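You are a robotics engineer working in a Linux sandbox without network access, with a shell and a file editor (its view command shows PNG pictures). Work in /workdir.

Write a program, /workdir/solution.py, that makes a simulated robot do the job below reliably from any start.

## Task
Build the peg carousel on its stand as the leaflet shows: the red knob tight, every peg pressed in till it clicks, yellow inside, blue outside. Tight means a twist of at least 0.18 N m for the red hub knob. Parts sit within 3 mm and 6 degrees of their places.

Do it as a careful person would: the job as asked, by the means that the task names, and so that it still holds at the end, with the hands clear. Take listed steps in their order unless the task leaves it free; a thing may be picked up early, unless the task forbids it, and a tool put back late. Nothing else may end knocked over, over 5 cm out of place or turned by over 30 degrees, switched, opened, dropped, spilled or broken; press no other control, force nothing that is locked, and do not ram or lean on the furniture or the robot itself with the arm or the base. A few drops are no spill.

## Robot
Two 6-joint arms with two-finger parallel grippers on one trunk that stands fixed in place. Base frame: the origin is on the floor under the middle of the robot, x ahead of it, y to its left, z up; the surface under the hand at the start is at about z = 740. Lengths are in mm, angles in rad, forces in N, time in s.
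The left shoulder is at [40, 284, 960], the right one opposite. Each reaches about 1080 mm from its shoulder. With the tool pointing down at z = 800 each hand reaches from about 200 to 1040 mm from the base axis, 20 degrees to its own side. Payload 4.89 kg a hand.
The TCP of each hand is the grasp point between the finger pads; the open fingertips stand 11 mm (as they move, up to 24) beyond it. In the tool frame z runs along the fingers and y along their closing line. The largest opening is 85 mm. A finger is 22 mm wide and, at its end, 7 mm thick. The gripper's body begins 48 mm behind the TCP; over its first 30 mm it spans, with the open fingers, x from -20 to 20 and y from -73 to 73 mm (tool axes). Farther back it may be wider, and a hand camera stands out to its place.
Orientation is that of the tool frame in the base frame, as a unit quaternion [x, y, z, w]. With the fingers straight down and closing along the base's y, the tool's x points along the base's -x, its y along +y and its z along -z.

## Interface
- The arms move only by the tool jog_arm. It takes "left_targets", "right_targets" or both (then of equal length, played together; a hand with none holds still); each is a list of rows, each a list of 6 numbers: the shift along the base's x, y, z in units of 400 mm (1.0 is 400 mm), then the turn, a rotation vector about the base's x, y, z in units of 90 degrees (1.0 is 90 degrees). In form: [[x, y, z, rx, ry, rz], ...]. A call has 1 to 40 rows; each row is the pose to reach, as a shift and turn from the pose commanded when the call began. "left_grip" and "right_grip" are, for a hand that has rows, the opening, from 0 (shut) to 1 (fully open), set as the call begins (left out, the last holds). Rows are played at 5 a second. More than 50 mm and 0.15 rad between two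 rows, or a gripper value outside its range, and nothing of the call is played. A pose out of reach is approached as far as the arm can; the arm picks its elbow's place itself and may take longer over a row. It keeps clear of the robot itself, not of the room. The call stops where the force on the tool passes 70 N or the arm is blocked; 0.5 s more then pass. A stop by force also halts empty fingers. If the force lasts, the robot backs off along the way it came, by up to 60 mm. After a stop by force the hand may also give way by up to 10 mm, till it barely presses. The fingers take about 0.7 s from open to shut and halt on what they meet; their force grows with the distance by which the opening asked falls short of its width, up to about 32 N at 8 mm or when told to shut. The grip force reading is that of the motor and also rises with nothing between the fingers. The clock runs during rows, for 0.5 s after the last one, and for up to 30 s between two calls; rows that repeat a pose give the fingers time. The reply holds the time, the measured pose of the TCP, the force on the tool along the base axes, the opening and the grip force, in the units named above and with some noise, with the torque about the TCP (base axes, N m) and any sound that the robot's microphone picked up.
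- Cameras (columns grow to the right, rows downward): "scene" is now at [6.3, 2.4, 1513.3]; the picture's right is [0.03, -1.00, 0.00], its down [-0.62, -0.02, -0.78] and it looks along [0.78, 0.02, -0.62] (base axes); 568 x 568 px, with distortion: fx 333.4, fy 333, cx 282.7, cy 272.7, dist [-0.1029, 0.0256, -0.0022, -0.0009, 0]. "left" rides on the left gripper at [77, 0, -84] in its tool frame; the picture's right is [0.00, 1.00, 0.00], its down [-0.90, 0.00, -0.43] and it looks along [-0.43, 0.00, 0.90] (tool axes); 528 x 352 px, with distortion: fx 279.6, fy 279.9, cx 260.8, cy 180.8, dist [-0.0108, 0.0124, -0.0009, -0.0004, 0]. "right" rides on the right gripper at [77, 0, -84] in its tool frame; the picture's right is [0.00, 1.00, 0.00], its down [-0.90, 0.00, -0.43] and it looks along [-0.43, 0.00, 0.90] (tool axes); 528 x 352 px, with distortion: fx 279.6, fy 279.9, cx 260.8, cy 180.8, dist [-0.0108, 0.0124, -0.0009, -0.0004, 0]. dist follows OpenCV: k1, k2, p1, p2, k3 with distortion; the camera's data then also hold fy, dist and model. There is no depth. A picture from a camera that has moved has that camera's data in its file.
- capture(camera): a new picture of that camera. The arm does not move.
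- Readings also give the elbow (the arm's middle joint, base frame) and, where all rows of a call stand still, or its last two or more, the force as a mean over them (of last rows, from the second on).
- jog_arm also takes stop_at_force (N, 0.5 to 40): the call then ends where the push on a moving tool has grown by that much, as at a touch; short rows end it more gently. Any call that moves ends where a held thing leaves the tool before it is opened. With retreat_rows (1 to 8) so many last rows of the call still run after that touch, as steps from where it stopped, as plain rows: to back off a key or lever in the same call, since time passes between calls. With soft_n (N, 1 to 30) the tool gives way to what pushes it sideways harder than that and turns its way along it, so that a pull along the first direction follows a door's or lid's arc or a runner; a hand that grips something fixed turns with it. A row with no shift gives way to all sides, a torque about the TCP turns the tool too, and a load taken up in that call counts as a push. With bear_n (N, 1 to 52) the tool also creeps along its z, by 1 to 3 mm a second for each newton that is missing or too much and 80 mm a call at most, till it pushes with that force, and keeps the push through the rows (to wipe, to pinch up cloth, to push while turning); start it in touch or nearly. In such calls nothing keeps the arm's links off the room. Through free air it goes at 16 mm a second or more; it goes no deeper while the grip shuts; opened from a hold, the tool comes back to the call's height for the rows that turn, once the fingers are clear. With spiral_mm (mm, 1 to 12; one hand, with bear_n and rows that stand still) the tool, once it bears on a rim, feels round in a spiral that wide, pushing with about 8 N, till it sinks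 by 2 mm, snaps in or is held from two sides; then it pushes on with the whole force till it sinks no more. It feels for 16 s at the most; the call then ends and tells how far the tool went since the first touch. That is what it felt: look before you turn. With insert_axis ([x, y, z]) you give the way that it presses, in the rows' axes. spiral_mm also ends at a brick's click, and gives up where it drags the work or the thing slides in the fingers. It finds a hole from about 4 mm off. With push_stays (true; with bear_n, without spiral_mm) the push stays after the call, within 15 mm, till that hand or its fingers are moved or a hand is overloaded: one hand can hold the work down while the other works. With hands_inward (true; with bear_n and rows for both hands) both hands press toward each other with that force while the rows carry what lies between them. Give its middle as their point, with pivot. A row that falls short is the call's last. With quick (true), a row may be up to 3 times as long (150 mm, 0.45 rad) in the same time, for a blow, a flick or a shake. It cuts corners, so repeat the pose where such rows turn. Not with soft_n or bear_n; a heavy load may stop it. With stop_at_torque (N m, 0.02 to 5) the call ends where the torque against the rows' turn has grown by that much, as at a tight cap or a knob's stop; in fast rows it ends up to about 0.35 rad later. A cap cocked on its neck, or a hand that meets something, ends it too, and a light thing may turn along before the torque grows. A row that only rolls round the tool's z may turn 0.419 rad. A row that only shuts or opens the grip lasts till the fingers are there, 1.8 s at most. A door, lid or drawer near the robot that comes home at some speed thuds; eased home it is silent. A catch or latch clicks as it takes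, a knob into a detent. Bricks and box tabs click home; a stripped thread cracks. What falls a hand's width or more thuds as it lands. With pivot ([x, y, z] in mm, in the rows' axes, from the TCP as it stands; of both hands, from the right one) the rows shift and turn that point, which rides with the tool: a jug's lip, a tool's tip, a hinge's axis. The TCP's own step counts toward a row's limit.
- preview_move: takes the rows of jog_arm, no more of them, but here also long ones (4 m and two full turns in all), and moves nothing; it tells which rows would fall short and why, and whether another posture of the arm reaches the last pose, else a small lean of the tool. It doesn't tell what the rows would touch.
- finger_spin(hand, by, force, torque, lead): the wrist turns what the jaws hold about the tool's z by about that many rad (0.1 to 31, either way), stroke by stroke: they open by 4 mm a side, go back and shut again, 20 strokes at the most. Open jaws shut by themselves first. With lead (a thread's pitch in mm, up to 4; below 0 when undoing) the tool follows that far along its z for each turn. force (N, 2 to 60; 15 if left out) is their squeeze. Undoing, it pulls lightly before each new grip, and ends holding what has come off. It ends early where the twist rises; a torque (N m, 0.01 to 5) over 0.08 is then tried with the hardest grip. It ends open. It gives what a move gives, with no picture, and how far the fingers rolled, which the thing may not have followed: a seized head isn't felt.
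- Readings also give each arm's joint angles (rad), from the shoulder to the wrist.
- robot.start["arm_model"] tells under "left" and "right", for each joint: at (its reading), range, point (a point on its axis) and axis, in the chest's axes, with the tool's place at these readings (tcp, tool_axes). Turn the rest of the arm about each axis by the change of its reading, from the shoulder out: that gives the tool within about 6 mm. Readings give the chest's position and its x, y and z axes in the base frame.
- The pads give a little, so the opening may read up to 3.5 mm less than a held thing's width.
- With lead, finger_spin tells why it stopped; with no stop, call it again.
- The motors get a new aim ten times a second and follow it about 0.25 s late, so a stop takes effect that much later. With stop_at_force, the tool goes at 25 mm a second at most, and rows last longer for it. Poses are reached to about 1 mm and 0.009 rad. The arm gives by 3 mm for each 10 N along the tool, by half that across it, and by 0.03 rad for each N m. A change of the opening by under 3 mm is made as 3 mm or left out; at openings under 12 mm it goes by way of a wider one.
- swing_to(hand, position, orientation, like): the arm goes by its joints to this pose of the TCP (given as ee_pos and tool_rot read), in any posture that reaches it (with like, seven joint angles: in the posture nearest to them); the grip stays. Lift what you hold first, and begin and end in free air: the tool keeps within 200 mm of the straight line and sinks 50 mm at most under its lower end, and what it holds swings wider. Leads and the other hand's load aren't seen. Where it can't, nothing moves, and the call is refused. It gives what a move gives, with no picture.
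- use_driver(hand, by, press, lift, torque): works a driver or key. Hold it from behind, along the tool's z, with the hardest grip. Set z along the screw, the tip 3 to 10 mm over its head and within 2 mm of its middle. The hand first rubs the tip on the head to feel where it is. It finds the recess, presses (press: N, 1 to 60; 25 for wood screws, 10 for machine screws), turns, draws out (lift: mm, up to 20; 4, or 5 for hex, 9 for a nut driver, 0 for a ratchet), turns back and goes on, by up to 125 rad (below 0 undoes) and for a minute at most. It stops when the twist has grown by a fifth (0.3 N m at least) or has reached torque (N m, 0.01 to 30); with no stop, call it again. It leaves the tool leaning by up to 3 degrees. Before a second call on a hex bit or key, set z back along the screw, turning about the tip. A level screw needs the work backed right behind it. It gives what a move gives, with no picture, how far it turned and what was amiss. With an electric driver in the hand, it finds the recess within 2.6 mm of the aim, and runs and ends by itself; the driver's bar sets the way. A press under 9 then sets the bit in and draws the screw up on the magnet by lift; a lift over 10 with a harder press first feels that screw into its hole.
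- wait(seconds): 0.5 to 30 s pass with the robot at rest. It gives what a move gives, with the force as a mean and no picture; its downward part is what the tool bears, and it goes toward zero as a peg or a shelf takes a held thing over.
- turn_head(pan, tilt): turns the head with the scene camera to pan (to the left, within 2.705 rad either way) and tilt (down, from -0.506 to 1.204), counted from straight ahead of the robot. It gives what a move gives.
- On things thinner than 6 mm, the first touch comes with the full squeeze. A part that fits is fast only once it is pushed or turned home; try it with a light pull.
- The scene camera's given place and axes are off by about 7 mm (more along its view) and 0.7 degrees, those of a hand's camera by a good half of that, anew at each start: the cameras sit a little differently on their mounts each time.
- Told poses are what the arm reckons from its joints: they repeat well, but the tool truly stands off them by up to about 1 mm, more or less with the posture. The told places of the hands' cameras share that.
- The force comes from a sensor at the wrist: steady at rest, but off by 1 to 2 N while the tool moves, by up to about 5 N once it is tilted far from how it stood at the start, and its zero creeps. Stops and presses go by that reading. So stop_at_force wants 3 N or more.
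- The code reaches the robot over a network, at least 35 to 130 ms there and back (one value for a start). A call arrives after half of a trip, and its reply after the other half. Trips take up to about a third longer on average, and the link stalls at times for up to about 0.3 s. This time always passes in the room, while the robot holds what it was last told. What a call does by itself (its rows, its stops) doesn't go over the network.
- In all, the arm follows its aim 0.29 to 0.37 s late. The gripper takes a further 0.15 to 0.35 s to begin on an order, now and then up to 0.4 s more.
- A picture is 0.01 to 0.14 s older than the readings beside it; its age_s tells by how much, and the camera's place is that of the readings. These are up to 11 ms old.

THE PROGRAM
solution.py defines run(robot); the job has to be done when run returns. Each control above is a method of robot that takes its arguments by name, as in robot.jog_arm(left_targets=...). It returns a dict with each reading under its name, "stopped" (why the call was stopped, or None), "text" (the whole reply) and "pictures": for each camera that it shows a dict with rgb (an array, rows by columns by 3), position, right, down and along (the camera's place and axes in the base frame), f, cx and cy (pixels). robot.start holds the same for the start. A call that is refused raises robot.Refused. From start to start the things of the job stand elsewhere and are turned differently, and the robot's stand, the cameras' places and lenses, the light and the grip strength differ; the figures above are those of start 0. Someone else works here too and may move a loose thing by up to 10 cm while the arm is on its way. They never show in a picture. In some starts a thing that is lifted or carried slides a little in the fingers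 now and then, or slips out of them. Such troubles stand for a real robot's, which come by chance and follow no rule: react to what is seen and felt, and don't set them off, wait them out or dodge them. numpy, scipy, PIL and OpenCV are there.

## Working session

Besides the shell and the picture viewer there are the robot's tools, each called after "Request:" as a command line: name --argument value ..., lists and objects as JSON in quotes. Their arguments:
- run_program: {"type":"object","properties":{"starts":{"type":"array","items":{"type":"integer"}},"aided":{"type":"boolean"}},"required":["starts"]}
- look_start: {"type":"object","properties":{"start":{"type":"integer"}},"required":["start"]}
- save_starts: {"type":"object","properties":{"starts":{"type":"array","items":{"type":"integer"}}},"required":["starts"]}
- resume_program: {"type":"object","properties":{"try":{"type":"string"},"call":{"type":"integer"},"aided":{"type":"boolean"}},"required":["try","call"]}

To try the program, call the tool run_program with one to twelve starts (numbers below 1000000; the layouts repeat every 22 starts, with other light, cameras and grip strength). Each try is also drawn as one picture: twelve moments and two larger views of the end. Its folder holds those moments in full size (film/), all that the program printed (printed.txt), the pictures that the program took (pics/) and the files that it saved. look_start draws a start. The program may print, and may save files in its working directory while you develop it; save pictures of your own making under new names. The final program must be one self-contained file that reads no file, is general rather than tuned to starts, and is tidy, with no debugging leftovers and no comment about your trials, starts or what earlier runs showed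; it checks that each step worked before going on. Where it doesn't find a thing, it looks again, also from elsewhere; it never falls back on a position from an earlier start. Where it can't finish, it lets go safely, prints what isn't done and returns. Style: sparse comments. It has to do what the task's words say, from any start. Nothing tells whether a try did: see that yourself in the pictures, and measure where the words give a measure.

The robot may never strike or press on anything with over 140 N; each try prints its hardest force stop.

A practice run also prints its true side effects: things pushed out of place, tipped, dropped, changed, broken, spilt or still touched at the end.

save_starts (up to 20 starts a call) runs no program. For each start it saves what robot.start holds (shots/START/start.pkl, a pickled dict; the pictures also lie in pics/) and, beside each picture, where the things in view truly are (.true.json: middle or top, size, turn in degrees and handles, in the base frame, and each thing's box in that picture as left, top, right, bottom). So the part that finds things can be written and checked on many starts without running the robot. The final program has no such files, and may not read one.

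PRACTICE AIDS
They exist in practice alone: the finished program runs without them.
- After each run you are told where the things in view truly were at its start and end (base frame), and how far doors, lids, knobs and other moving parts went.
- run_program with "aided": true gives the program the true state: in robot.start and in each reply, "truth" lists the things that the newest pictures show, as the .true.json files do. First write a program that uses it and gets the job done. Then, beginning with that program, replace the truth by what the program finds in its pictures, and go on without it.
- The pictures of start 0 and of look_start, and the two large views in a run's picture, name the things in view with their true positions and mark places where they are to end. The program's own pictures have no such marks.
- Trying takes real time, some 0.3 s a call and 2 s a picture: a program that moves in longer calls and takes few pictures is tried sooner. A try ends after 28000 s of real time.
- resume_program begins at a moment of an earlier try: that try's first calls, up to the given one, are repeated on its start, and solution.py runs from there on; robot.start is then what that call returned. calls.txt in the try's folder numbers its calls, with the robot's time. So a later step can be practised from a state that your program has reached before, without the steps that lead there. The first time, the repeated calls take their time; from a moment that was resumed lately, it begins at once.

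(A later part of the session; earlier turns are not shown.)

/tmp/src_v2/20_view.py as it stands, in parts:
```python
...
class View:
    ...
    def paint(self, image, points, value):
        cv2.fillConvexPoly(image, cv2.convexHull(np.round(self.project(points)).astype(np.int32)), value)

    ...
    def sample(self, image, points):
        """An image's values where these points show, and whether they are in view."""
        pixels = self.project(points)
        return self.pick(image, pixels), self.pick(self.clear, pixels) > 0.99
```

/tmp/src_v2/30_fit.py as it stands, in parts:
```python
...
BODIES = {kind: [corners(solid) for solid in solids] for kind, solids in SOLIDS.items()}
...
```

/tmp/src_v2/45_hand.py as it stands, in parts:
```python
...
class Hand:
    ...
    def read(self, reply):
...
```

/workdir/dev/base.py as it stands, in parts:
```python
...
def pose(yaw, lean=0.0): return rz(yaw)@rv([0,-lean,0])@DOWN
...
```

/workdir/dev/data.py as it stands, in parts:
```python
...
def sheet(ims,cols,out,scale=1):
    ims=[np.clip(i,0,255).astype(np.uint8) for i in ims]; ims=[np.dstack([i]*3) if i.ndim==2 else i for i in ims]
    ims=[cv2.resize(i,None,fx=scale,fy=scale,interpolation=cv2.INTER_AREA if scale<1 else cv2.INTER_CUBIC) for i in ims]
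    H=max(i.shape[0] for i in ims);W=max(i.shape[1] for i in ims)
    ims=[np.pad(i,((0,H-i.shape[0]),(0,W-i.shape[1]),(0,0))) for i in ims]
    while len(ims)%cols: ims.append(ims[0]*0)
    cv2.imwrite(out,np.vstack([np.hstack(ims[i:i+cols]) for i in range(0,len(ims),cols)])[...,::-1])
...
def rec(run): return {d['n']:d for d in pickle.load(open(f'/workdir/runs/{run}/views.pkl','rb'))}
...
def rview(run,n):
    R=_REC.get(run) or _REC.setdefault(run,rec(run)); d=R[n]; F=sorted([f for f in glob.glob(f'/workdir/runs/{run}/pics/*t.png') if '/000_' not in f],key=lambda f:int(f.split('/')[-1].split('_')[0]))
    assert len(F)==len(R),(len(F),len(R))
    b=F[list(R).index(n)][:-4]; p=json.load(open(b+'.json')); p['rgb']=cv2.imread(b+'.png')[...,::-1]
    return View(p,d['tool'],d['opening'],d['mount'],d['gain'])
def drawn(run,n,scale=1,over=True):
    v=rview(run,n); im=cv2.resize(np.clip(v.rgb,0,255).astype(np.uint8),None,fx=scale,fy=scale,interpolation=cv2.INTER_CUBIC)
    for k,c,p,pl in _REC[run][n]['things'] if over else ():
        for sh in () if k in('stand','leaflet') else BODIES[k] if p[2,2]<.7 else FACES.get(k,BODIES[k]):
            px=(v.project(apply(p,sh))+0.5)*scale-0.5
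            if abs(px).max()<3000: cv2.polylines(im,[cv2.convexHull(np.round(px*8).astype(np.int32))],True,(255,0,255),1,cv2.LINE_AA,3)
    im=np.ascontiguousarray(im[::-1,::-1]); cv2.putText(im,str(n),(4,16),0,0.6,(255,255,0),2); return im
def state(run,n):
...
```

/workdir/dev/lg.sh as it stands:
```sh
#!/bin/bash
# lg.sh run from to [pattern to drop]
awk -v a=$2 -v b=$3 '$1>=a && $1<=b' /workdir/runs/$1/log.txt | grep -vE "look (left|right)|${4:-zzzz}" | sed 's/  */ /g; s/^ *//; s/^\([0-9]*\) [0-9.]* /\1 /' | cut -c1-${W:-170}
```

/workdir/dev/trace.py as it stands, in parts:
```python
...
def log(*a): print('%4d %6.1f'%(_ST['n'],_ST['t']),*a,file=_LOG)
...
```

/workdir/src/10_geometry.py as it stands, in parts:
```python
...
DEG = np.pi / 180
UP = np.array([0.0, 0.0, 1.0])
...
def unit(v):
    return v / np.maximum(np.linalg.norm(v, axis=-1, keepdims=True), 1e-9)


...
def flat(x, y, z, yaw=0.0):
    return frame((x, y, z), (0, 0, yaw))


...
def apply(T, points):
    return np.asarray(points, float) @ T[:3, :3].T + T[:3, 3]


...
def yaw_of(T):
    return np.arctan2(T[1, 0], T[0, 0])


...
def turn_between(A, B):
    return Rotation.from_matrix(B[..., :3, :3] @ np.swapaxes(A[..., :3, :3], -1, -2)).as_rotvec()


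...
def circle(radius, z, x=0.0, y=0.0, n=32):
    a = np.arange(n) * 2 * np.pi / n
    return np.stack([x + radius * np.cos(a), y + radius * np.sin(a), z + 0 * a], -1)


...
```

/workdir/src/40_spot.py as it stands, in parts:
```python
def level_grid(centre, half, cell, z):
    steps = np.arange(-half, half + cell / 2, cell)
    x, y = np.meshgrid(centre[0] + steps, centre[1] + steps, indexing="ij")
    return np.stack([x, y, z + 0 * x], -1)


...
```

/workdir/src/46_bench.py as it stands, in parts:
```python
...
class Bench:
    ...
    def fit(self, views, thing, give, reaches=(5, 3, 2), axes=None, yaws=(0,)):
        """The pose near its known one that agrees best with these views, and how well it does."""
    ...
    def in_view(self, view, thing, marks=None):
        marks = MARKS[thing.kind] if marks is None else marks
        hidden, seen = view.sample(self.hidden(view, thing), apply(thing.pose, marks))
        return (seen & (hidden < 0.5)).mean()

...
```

```bash
cd /workdir; cat > dev/inj.sh <<'E'
#!/bin/bash
for d in "$@"; do echo "== $d"; grep -E "INJECT|notice_stray|SETBACK in (fit_part|recover|inspect)|left the tool|put_away|leant|(clearing|drag) PLAN" $d/log.txt | grep -v injected | sed 's/notice_stray missing//; s/SETBACK in//; s/  */ /g' | cut -c1-120 | uniq -c -f2 | sed 's/^ *1 //' | head -${H:-30}; done
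E
chmod +x dev/inj.sh; H=14 dev/inj.sh runs/015_*
```

```text
== runs/015_start10
 49 101.5 fit_part the white arm is not where it was
 63 125.3 INJECT white arm at [845.78 166.21 870.83]
 71 141.1 [] last white arm rest 0 [825.71 131.14 829.19] rpy[ 1.3 0.2 76.6]
 97 183.5 INJECT white arm at [798.77 305.4 919.6 ]
 140 249.8 INJECT white arm at [942.24 322.93 907.88]
 157 279.5 clearing PLAN white arm [769. 301. 746.] False (0.9s)
 157 279.5 clearing PLAN white arm [795. 317. 746.] False (0.8s)
 157 279.5 drag PLAN white arm [769. 301. 746.] True 
 266 647.9 INJECT yellow peg at [ 718.06 -141.06 909.1 ]
 276 672.1 [] last yellow peg rest 1 [ 704.65 -131.92 765.21] rpy[179. 87. 42.7]
 304 741.9 fit_part the yellow peg did not go in
 304 741.9 put_away 
 311 765.3 put_away the yellow peg did not go in
 311 765.3 recover the yellow peg did not go in
== runs/015_start13
 70 139.7 INJECT white arm at [903.44 436.03 919.46]
 225 597.2 INJECT yellow peg at [784.14 28.78 917.11]
 236 622.7 [] last yellow peg rest 2 [790.03 -41.77 833.69] rpy[ 85.8 -0.2 166.9]
 254 674.7 fit_part the yellow peg did not go in
 254 674.7 put_away 
 261 698.3 put_away the yellow peg did not go in
 261 698.3 recover the yellow peg did not go in
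 261 698.3 put_away 
 268 722.0 put_away the yellow peg did not go in
 268 722.0 recover the yellow peg did not go in
 268 722.0 put_away 
 275 745.6 put_away the yellow peg did not go in
 275 745.6 recover the yellow peg did not go in
 275 745.6 put_away 
== runs/015_start15
 50 91.0 INJECT white arm at [871.39 100.06 868.9 ]
 58 106.1 [] last white arm rest 0 [835.31 66.31 829.47] rpy[ 1.3 0.4 45.8]
 99 175.4 INJECT white arm at [716.68 201.11 870.03]
 142 240.7 INJECT white arm at [833.38 277.67 863.55]
 245 578.5 INJECT yellow peg at [ 758.23 -121.79 910.79]
 253 592.3 [] last yellow peg rest 2 [ 748.87 -192.93 746.34] rpy[ 89.8 -0.1 -88.4]
 304 681.8 INJECT yellow peg at [ 799.8 -276.99 970.27]
 343 735.2 INJECT yellow peg at [ 813.2 -203.63 916.99]
 355 757.0 [] last yellow peg rest 2 [ 799.9 -140.29 740.77] rpy[ 78.2 0.1 -13.4]
 358 768.0 fit_part the yellow peg is not where it was
 369 789.3 [] last yellow peg rest 1 [ 781.37 -197.84 770.9 ] rpy[ 173.3 39.4 -130.9]
 404 836.6 INJECT yellow peg at [ 855.15 -249.3 981.13]
 412 851.3 [] last yellow peg rest 1 [ 828.01 -282.85 748.56] rpy[-178.8 86.6 -97.6]
 442 927.5 fit_part the yellow peg did not go in
== runs/015_start17
 103 191.4 INJECT white arm at [920.99 -30.61 895.73]
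 161 342.5 [('arm', 'white')] last white leaflet rest 0 [1088. -208. 740.] rpy[ 0. 0. -3.4]
 167 356.4 clearing PLAN white arm [956. 125. 746.] False 
 167 356.4 clearing PLAN white arm [1010. -13. 746.] False 
 167 356.4 drag PLAN white arm [956. 125. 746.] True 
 185 395.8 [('arm', 'white')] last white arm rest 0 [903.38 228.69 740. ] rpy[ 0. 0. -100.4]
 229 506.4 [('arm', 'white')] last white arm rest 0 [903.58 228.48 740. ] rpy[ 0. 0. -100.4]
 252 555.1 clearing PLAN white arm [1010. -13. 746.] False 
 252 555.1 drag PLAN white arm [1010. -13. 746.] True 
 313 710.6 [('arm', 'white')] last white arm rest 0 [940.36 93.15 740. ] rpy[ 0. 0. -85.7]
 336 752.0 fit_part no white arm can be found and reached
 385 867.1 [('arm', 'white')] last white arm rest 0 [ 836.97 -176.25 828.77] rpy[ 0. 0. -41.5]
 391 880.4 fit_part no white arm can be found and reached
 438 988.9 [('arm', 'white')] last white arm rest 0 [ 836.97 -176.25 828.77] rpy[ 0. 0. -41.5]
== runs/015_start2
 63 109.3 jog_ l 22 p [854.1, 317.5, 891.2] F [0.0, 0.0, 0.7] o 0.0 heard: thud | stopped in row 13 (left hand): the hel
 63 109.3 fit_part the left hand was stopped on its way
      7  176 332.0 fit_part no white arm can be found and reached
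== runs/015_start6
 66 113.8 INJECT white arm at [901.39 272.38 880.67]
 220 549.7 INJECT yellow peg at [ 753.11 -393.6 899.51]
 258 603.3 INJECT yellow peg at [ 792.41 -157.62 971.34]
 266 618.7 [] last yellow peg rest 2 [ 881.25 -224.73 746.31] rpy[ 89.5 5.5 -75.8]
 333 738.8 INJECT yellow peg at [ 818.21 -108.17 914.28]
 341 753.4 [] last yellow peg rest 2 [ 769.35 -113.69 834.87] rpy[ 89.7 -1.2 163.6]
 398 856.8 INJECT yellow peg at [ 710.51 -208.15 967.96]
 408 880.7 [] last yellow peg rest 1 [ 706.79 -175.84 749.63] rpy[-178.9 86.5 -91.8]
 471 980.2 INJECT yellow peg at [ 858.09 -314.84 867.77]
 479 995.2 [] last yellow peg rest 1 [ 828.78 -379.49 759.61] rpy[ 176.2 76.5 -150.5]
 545 1109.7 INJECT yellow peg at [ 760.78 -385.29 909.37]
 553 1125.1 [] last yellow peg rest 2 [ 767.38 -419.21 746.28] rpy[ 88.9 0.7 -54.5]
 614 1233.5 INJECT blue peg at [ 713.7 -102.19 910.31]
 622 1247.0 [] last blue peg rest 2 [ 728.35 -125.41 831.96] rpy[ 76.4 -0.3 -170. ]
```

```bash
cd /workdir && W=230 dev/lg.sh 015_start13 236 261 "notice loose|recover|search|check_grip"; echo; W=200 dev/lg.sh 015_start10 276 304 "notice loose|recover|search|check_grip|jog_ . [0-9]+ (p|.'(left|right))"; python3 - <<'E'
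exec(open('/workdir/dev/data.py').read())
for r,a,b in (('015_start13',235,260),('015_start10',275,305),('015_start15',411,442)):
  for n,d in rec(r).items():
    if a<n<b and d['held']: 
        m=apply(d['held'][2],(0,0,38)); print(r,n,m,[(e['centre'],e['yaw'],e['tilt']) for e in d.get('truth',[]) if np.linalg.norm(e['centre']-m)<20])
E
```

```text
236 notice_stray missing [] last yellow peg rest 2 [790.03 -41.77 833.69] rpy[ 85.8 -0.2 166.9]
236 fit_part ('peg', 'yellow') =====
236 righting PLAN yellow peg [799. -5. 836.] True 
236 pick left yellow peg rest 2 [790.03 -41.77 833.69] rpy[ 85.8 -0.2 166.9] lean -41
237 jog_ r 22 p [424.0, -558.7, 1108.1] F [0.2, 0.0, -1.4] o 84.7 
238 jog_ r 3 p [399.9, -560.8, 1100.0] F [-0.4, -0.1, -1.1] o 84.7 
239 jog_ l 22 {'left_grip': 0.28} p [815.1, 63.1, 902.1] F [-0.3, 0.1, 0.0] o 23.6 
240 jog_ l 1 {'left_grip': 0.28} p [815.1, 63.3, 902.1] F [-0.4, 0.0, 0.0] o 23.6 
241 fit peg share 0.64 moved [-0.55 0.09 -1.17] rpy[0. 1.9 0.1]
242 jog_ l 1 p [811.5, 62.9, 901.8] F [-0.1, -0.3, 0.2] o 23.6 
243 jog_ l 3 {'stop_at_force': 6} p [804.1, 27.1, 859.6] F [0.2, -1.0, 0.8] o 23.6 
244 jog_ l 1 {'left_grip': 0.0} p [804.1, 27.1, 859.6] F [-0.2, -0.8, 1.1] o 12.3 
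245 fit peg share 0.32 moved [-0.1 -0.04 0.54] rpy[0. 1.4 0.1]
246 jog_ l 1 {'stop_at_force': 20} p [804.1, 27.2, 878.2] F [0.3, -0.3, -0.3] o 12.3 
246 set_down [780.41 -89.35 746. ] rpy[ 0. 0. 104.5]
247 jog_ l 22 p [760.6, -94.8, 1000.1] F [0.4, 0.0, 1.0] o 12.3 
248 jog_ l 7 p [759.7, -94.6, 838.0] F [1.2, -0.2, 0.8] o 12.3 
249 fit peg share 0.63 moved [ 0.23 -0. -0. ] rpy[ 0. 0. -0.]
249 fit peg share 0.59 moved [0.18 1.05 0.46] rpy[ 0.4 -0.1 0. ]
249 slip_on [780.41 -89.35 746. ] rpy[ 0. 0. 104.5]
250 jog_ l 1 p [761.0, -94.6, 832.6] F [0.5, 0.5, 0.5] o 12.3 
251 jog_ l 2 {'stop_at_force': 5} p [761.2, -94.4, 829.6] F [0.9, 0.1, 2.1] o 12.3 stopped in row 2 (left hand): FORCE
251 lower HEIGHT 10.3
252 jog_ l 2 {'bear_n': 6, 'spiral_mm': 3, 'insert_axis': [0, 0, -1]} p [763.2, -93.8, 828.5] F [0.6, 1.1, 6.6] o 12.0 the left tool went since the first touch: [2.4, 0.8, -0.8]
253 jog_ l 1 p [763.3, -93.9, 828.6] F [1.1, 0.2, 6.2] o 12.0 
254 jog_ l 2 p [760.9, -94.6, 834.7] F [0.6, 0.1, 0.8] o 12.0 
254 SETBACK in slip_on the yellow peg did not go in
254 SETBACK in set_down the yellow peg did not go in
254 SETBACK in fit_part the yellow peg did not go in
254 put_away 
254 set_down [780.41 -89.35 746. ] rpy[ 0. 0. 104.5]
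255 jog_ l 5 p [760.6, -94.7, 835.6] F [0.8, 0.1, 0.4] o 12.0 
256 fit peg share 0.00 moved [0. 0. 0.] rpy[-0. 0. 0.]
256 fit peg share 0.00 moved [0. 0. 0.] rpy[-0. 0. 0.]
256 slip_on [780.41 -89.35 746. ] rpy[ 0. 0. 104.5]
257 jog_ l 1 p [760.8, -94.8, 831.2] F [1.1, -0.3, 0.6] o 12.0 
258 jog_ l 2 {'stop_at_force': 5} p [760.8, -94.8, 829.0] F [1.6, -0.3, 2.4] o 12.0 stopped in row 2 (left hand): FORCE
258 lower HEIGHT 9.7
259 jog_ l 2 {'bear_n': 6, 'spiral_mm': 3, 'insert_axis': [0, 0, -1]} p [762.9, -94.3, 828.2] F [0.6, 2.1, 7.3] o 12.0 the left tool went since the first touch: [2.3, 0.5, -0.5]
260 jog_ l 1 p [762.9, -94.3, 828.2] F [0.7, 1.9, 7.1] o 12.0 
261 jog_ l 2 p [760.8, -94.9, 834.9] F [0.5, -0.1, 0.4] o 12.0 
261 SETBACK in slip_on the yellow peg did not go in
261 SETBACK in set_down the yellow peg did not go in
261 SETBACK in put_away the yellow peg did not go in
261 put_away 
261 set_down [780.41 -89.35 746. ] rpy[ 0. 0. 104.5]

276 notice_stray missing [] last yellow peg rest 1 [ 704.65 -131.92 765.21] rpy[179. 87. 42.7]
276 fit_part ('peg', 'yellow') =====
276 stopover PLAN yellow peg [ 677. -158. 763.] True 
276 righting PLAN yellow peg [ 677. -158. 763.] True (0.5s)
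276 pick right yellow peg rest 1 [ 704.65 -131.92 765.21] rpy[179. 87. 42.7] lean -22
278 fit peg share 0.86 moved [ 0.01 0.37 -0.15] rpy[ 0.1 -0. 0. ]
279 jog_ r 1 p [704.6, -131.6, 827.4] F [1.4, -0.2, 0.3] o 24.4 
280 jog_ r 3 {'stop_at_force': 6} p [692.6, -143.5, 785.2] F [0.7, -0.3, 0.7] o 24.4 
282 fit peg share 0.68 moved [-0. -0.62 -0.01] rpy[-0.4 0. -0. ]
283 jog_ r 1 {'stop_at_force': 20} p [692.6, -143.7, 804.3] F [1.0, -0.3, 0.2] o 12.7 
283 set_down [ 703.08 -386.22 747. ] rpy[120. 90. 0.]
284 jog_ r 20 p [695.5, -400.0, 786.3] F [1.6, 0.2, 1.0] o 12.7 
285 fit peg share 0.85 moved [-0. 0.11 0.28] rpy[-0. 0. -0.]
286 jog_ r 2 {'stop_at_force': 4} p [695.7, -400.3, 769.3] F [1.6, 0.1, 1.4] o 12.7 stopped in row 2 (right hand): FORCE
286 lower HEIGHT 1.5
288 jog_ r 4 p [705.2, -383.4, 811.1] F [1.8, 0.4, 0.4] o 24.4 
288 righting PLAN yellow peg [ 684. -419. 747.] True 
288 pick right yellow peg rest 1 [ 703.08 -386.22 747. ] rpy[120. 90. 0.] lean -55
291 fit peg share 0.97 moved [0. 0.62 0.78] rpy[0.5 0. 0. ]
292 jog_ r 1 p [641.5, -491.2, 805.2] F [0.2, -0.9, -0.2] o 24.4 
293 jog_ r 4 {'stop_at_force': 6} p [670.6, -442.4, 764.9] F [0.1, -1.1, -0.8] o 24.4 
295 fit peg share 0.97 moved [ 0. -0.1 -0.48] rpy[-0.2 0. 0. ]
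296 jog_ r 1 {'stop_at_force': 20} p [670.4, -442.4, 783.9] F [0.0, -1.0, -1.0] o 12.0 
296 set_down [ 717.16 -140.69 746. ] rpy[ 0. 0. 12.8]
297 jog_ r 22 p [702.0, -224.8, 912.3] F [0.4, -0.3, -0.7] o 12.0 
298 jog_ r 12 p [699.8, -145.1, 829.4] F [0.5, 0.3, -0.5] o 12.0 
299 fit peg share 0.00 moved [-0. 0. 0.] rpy[-0. 0. 0.]
299 fit peg share 0.00 moved [-0. 0. 0.] rpy[-0. 0. 0.]
299 slip_on [ 717.16 -140.69 746. ] rpy[ 0. 0. 12.8]
300 jog_ r 1 p [699.8, -145.1, 823.7] F [0.8, 0.3, -1.4] o 12.0 
301 jog_ r 2 {'stop_at_force': 5} p [699.9, -145.1, 820.9] F [1.3, 0.4, 0.8] o 12.0 stopped in row 2 (right hand): FORCE
301 lower HEIGHT 10.4
302 jog_ r 2 {'bear_n': 6, 'spiral_mm': 3, 'insert_axis': [0, 0, -1]} p [702.7, -144.2, 821.1] F [-1.0, 2.6, 5.5] o 12.0 the right tool went since the first touch: [2.9, 0.7, 0.1]
303 jog_ r 1 p [702.7, -145.0, 821.0] F [1.5, 1.6, 3.7] o 12.0 
304 jog_ r 2 p [699.9, -146.5, 826.8] F [1.4, 0.6, -0.2] o 12.0 
304 SETBACK in slip_on the yellow peg did not go in
304 SETBACK in set_down the yellow peg did not go in
304 SETBACK in fit_part the yellow peg did not go in
304 put_away 
304 set_down [ 717.16 -140.69 746. ] rpy[ 0. 0. 12.8]
015_start13 249 [779.74 -89.27 802.7 ] [([779.0, -88.0, 803.0], -160.0, 5)]
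015_start13 256 [780.23 -89.29 800.07] [([782.0, -89.0, 801.0], -165.0, 1)]
015_start10 285 [ 684.26 -419.05  765.34] [([684.0, -419.0, 766.0], 37.0, 90)]
015_start10 299 [ 717.29 -140.86  802.83] [([717.0, -141.0, 802.0], 13.0, 3)]
015_start15 422 [670.36 151.54 765.89] [([669.0, 151.0, 767.0], -73.0, 90)]
015_start15 437 [ 746.59 -273.36  802.89] [([746.0, -274.0, 803.0], 148.0, 4)]
```

```bash
cd /workdir && python3 - <<'E'
exec(open('/workdir/dev/data.py').read())
ims=[]
for r,p,a,b in (('015_start2',(847,285,748),63,176),('015_start17',(864,-15,748),103,167)):
    R=rec(r); c=[]
    for n,d in R.items():
        if a<n<=b:
            v=rview(r,n); S=d['things'][0][2][:3,3]; q=p+(v.eye-p)*(88-8)/(v.eye[2]-748)
            if v.sample(v.clear,np.array([p],float))[1][0]: c.append((np.hypot(*(q-S)[:2]),n))
    c.sort(reverse=True); print(c[:4])
    ims+=[drawn(r,n,1,0) for _,n in c[:2]]
ims+=[drawn('015_start10',299,1,1),drawn('015_start13',249,1,1)]
sheet(ims,3,'/tmp/a.png')
E
```

```text
[(np.float64(175.9488846902679), 67), (np.float64(171.42339281551634), 73), (np.float64(157.74668380146525), 65), (np.float64(117.84820236766211), 71)]
[(np.float64(228.01185252179687), 138), (np.float64(224.74029421423512), 129), (np.float64(187.99645176722177), 114), (np.float64(183.5025606006391), 124)]
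```

View /tmp/a.png

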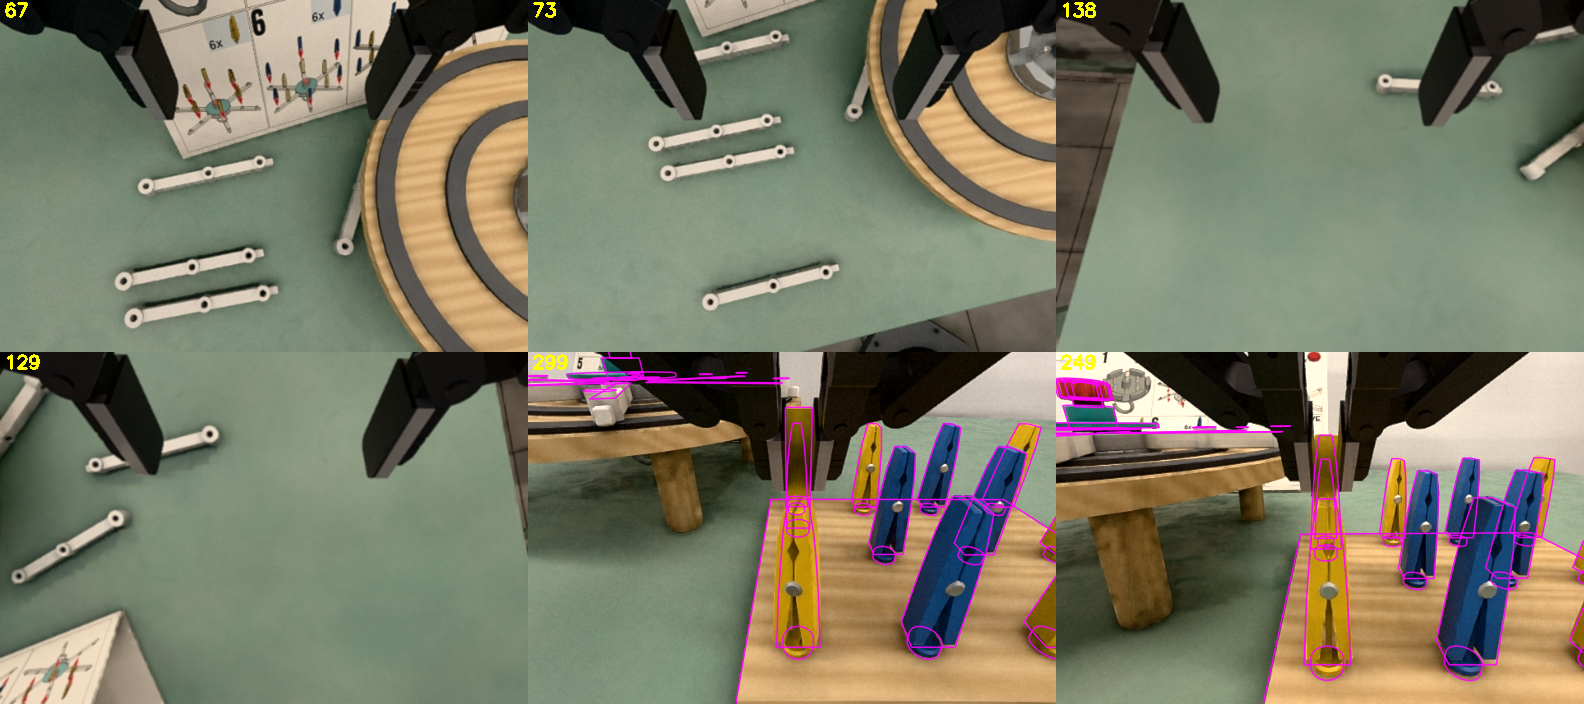

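```bash
cd /workdir && python3 - <<'E'
exec(open('/workdir/dev/data.py').read())
ims=[]
for r in ['015_start6','015_start10','015_start13','015_start15','015_start17','015_start2','014_start4','014_start11']:
    R=rec(r); N=list(R); S=R[N[-1]]['things'][0][2]; g=apply(S,level_grid((0,0),190,1.0,-88+8).reshape(-1,3)).reshape(381,381,3); num=den=0
    for n in N[12:][:150]:
        v=rview(r,n); m=np.zeros_like(v.clear); v.paint(m,apply(S,BODIES['stand'][0]),1)
        if v.eye[2]<860: continue
        rgb,seen=v.sample(v.rgb,g); w=(seen&(v.sample(m,g)[0]<.1))*1.0; num=num+rgb*w[...,None]; den=den+w[...,None]
    im=np.ascontiguousarray(np.clip(1.5*num/np.maximum(den,1e-3),0,255).astype(np.uint8)); cv2.putText(im,'%s %.0f'%(r[9:],yaw_of(S)/DEG),(150,190),0,0.6,(255,255,0),1)
    for k in range(6): cv2.circle(im,(int(190+125*np.sin(k*np.pi/3)),int(190+125*np.cos(k*np.pi/3))),3,(255,0,255),-1)
    ims.append(im)
sheet(ims,4,'/tmp/a.png',0.85)
E
```

```text
(no output)
```

View /tmp/a.png

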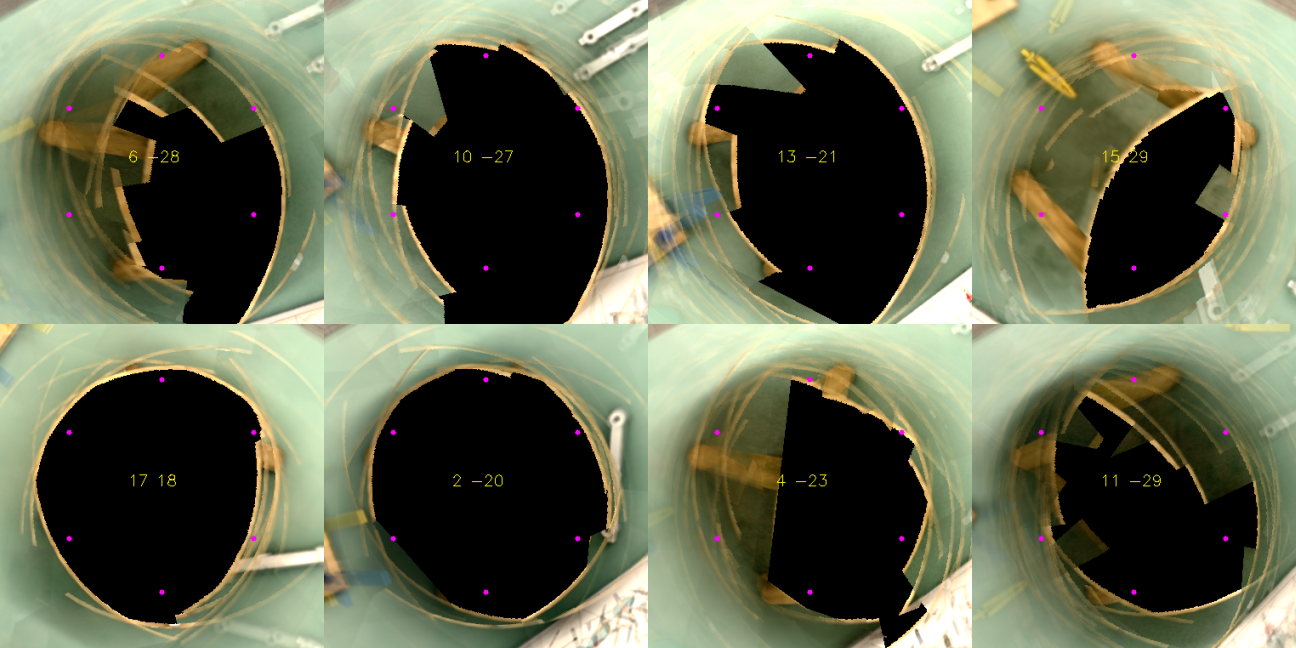

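```bash
cd /workdir && cat > dev/t11.py <<'E'
exec(open('/workdir/dev/data.py').read())
for r in sys.argv[1:]:
    out=[]
    for n,d in rec(r).items():
        if d['held'] and d['held'][0]=='peg' and d['held'][2][2,2]>.9:
            B,P,h=state(r,n); v=rview(r,n); part=h.held; iv=B.in_view(v,part)
            p0,s0=B.fit([v],part,(.5,.5,0,0,0,0),(3,2)); pads=h.pose@flat(0,0,12)
            p1,s1=B.fit([v],part,(3,.3,5,.005,.1,.005),(12,8,5,3,2),pads); s2=B.fit([v],part,(3,.3,5,.005,.1,.005),(12,8,5,3,2),pads,(90,))[1]
            ah=unit(np.cross(h.pose[:3,1],UP)); dd=p1[:3,3]-part.pose[:3,3]
            out.append('%d l%.0f v%.1f %.2f/%.2f/%.2f x%.1f z%.1f p%.1f'%(n,np.arcsin(h.pose[2,0])/-DEG,iv,s0,s1,s2,dd@ah,dd[2],turn_between(part.pose,p1)@h.pose[:3,1]/DEG))
    print(r,' | '.join(out))
E
python3 dev/t11.py 015_start6 015_start15 015_start13 013_start7 | cut -c1-1300
```

```text
015_start6 232 l0 v1.0 0.85/0.95/0.56 x-0.3 z-0.4 p0.3 | 234 l0 v1.0 0.88/0.95/0.60 x-0.7 z-0.7 p1.1 | 290 l40 v0.5 0.00/0.00/0.00 x0.0 z0.0 p0.0 | 306 l0 v1.0 0.94/1.00/0.50 x-0.0 z-0.9 p0.5 | 308 l0 v1.0 0.95/0.93/0.54 x-0.5 z-0.1 p0.2 | 354 l50 v1.0 0.85/0.84/0.44 x0.4 z0.1 p-0.5 | 369 l-0 v1.0 0.98/1.00/0.54 x-0.3 z-0.3 p0.4 | 371 l0 v1.0 0.97/1.00/0.56 x0.2 z-1.2 p0.6 | 431 l35 v1.0 0.89/0.89/0.43 x0.0 z0.2 p-0.0 | 445 l15 v1.0 0.88/0.90/0.41 x-0.2 z-1.3 p1.0 | 504 l35 v1.0 0.76/0.88/0.48 x-1.1 z0.8 p0.7 | 518 l10 v1.0 0.88/0.90/0.44 x0.1 z-0.9 p0.7 | 563 l-40 v1.0 0.62/0.95/0.50 x0.6 z0.1 p-1.3 | 578 l15 v1.0 0.88/0.86/0.40 x0.3 z-1.0 p0.9 | 632 l60 v1.0 0.63/0.61/0.47 x-7.5 z0.3 p6.0 | 647 l-0 v1.0 1.00/1.00/0.50 x0.6 z-0.3 p-0.1 | 649 l-0 v1.0 0.97/1.00/0.56 x0.4 z-1.3 p0.4 | 670 l0 v1.0 1.00/0.97/0.56 x-0.3 z0.0 p0.4 | 672 l0 v1.0 0.97/0.97/0.54 x-0.3 z-0.5 p0.6 | 715 l60 v1.0 0.83/0.85/0.37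 x3.0 z-0.2 p-3.4 | 728 l0 v1.0 0.98/0.95/0.51 x0.1 z-0.4 p-0.2 | 730 l0 v1.0 1.00/1.00/0.51 x0.3 z-0.6 p0.2 | 800 l35 v1.0 0.79/0.78/0.47 x0.1 z-0.0 p-0.0 | 816 l25 v1.0 0.89/0.60/0.26 x-5.0 z-0.4 p5.5 | 818 l25 v1.0 0.91/0.89/0.35 x1.2 z-0.8 p0.9 | 861 l55 v1.0 0.80/0.80/0.31 x2.4 z-0.3 p-2.2 | 876 l30 v1.0 0.81/0.92/0.34 x6.2 z0.3 p-5.4 | 878 l30 v1.0 0.91/0.91/0.39 x0.2 z-0.5 p0.5
015_start15 265 l60 v1.0 0.82/0.72/0.37 x-1.5 z0.0 p4.0 | 280 l0 v1.0 0.98/0.98/0.56 x0.1 z0.3 p-0.1 | 316 l-0 v1.0 0.98/0.95/0.61 x-0.2 z-0.2 p0.9 | 318 l-0 v1.0 0.98/0.92/0.57 x-0.4 z-1.2 p1.2 | 378 l0 v1.0 0.91/0.97/0.56 x-0.3 z-0.4 p0.7 | 380 l0 v1.0 0.89/0.93/0.51 x-0.5 z0.1 p0.4 | 437 l35 v1.0 0.77/0.88/0.45 x-1.4 z0.9 p0.8 | 444 l35 v1.0 0.82/0.94/0.51 x-1.2 z0.8 p1.4 | 451 l35 v1.0 0.94/1.00/0.57 x-0.9 z0.7 p0.8 | 458 l35 v1.0 0.96/1.00/0.57 x-1.4 z0.5 p1.5 | 465 l35 v1.0 0.94/1.00/0.57 x-1.3 z0.6 p1.5 | 472 l35 v1.0 0.90/0.98/0.55 x-1.7 z0.6 p2.0 | 497 l-60 v1.0 0.82/0.93/0.47 x0.8 z1.0 p-0.9 | 504 l-60 v1.0 0.52/0.79/0.59 x-2.1 z0.6 p1.2
015_start13 249 l45 v0.6 0.63/0.59/0.00 x-1.1 z0.5 p0.4 | 256 l44 v0.5 0.00/0.00/0.00 x0.0 z0.0 p0.0 | 263 l45 v0.5 0.00/0.00/0.00 x0.0 z0.0 p0.0 | 270 l45 v0.5 0.00/0.00/0.00 x0.0 z0.0 p0.0 | 277 l45 v0.5 0.00/0.00/0.00 x0.0 z0.0 p0.0 | 284 l45 v0.5 0.00/0.00/0.00 x0.0 z0.0 p0.0 | 323 l35 v0.7 0.00/0.00/0.00 x0.0 z0.0 p0.0 | 330 l35 v0.7 0.68/1.00/0.00 x2.0 z-1.7 p-0.6
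013_start7 298 l-0 v1.0 0.97/0.92/0.54 x-0.1 z0.0 p-0.0 | 324 l-0 v1.0 0.97/0.95/0.50 x0.6 z-0.7 p-0.1 | 348 l-0 v1.0 0.97/0.97/0.49 x0.3 z0.3 p0.4 | 373 l0 v1.0 0.78/1.00/0.51 x1.0 z-1.7 p-0.4 | 396 l15 v1.0 0.90/0.90/0.41 x0.7 z-0.6 p0.0 | 420 l30 v1.0 0.84/0.91/0.42 x0.9 z-1.2 p0.3 | 457 l0 v1.0 0.95/0.95/0.57 x-0.3 z1.0 p-0.2 | 478 l-0 v1.0 0.95/0.98/0.49 x-0.1 z0.7 p-0.3 | 501 l-0 v1.0 0.97/1.00/0.49 x0.4 z0.7 p-0.2 | 527 l5 v1.0 0.80/0.95/0.49 x-0.3 z-1.2 p-0.4 | 553 l30 v1.0 0.81/0.95/0.33 x3.8 z0.1 p-2.5 | 586 l45 v0.6 0.00/0.00/0.00 x0.0 z0.0 p0.0
```

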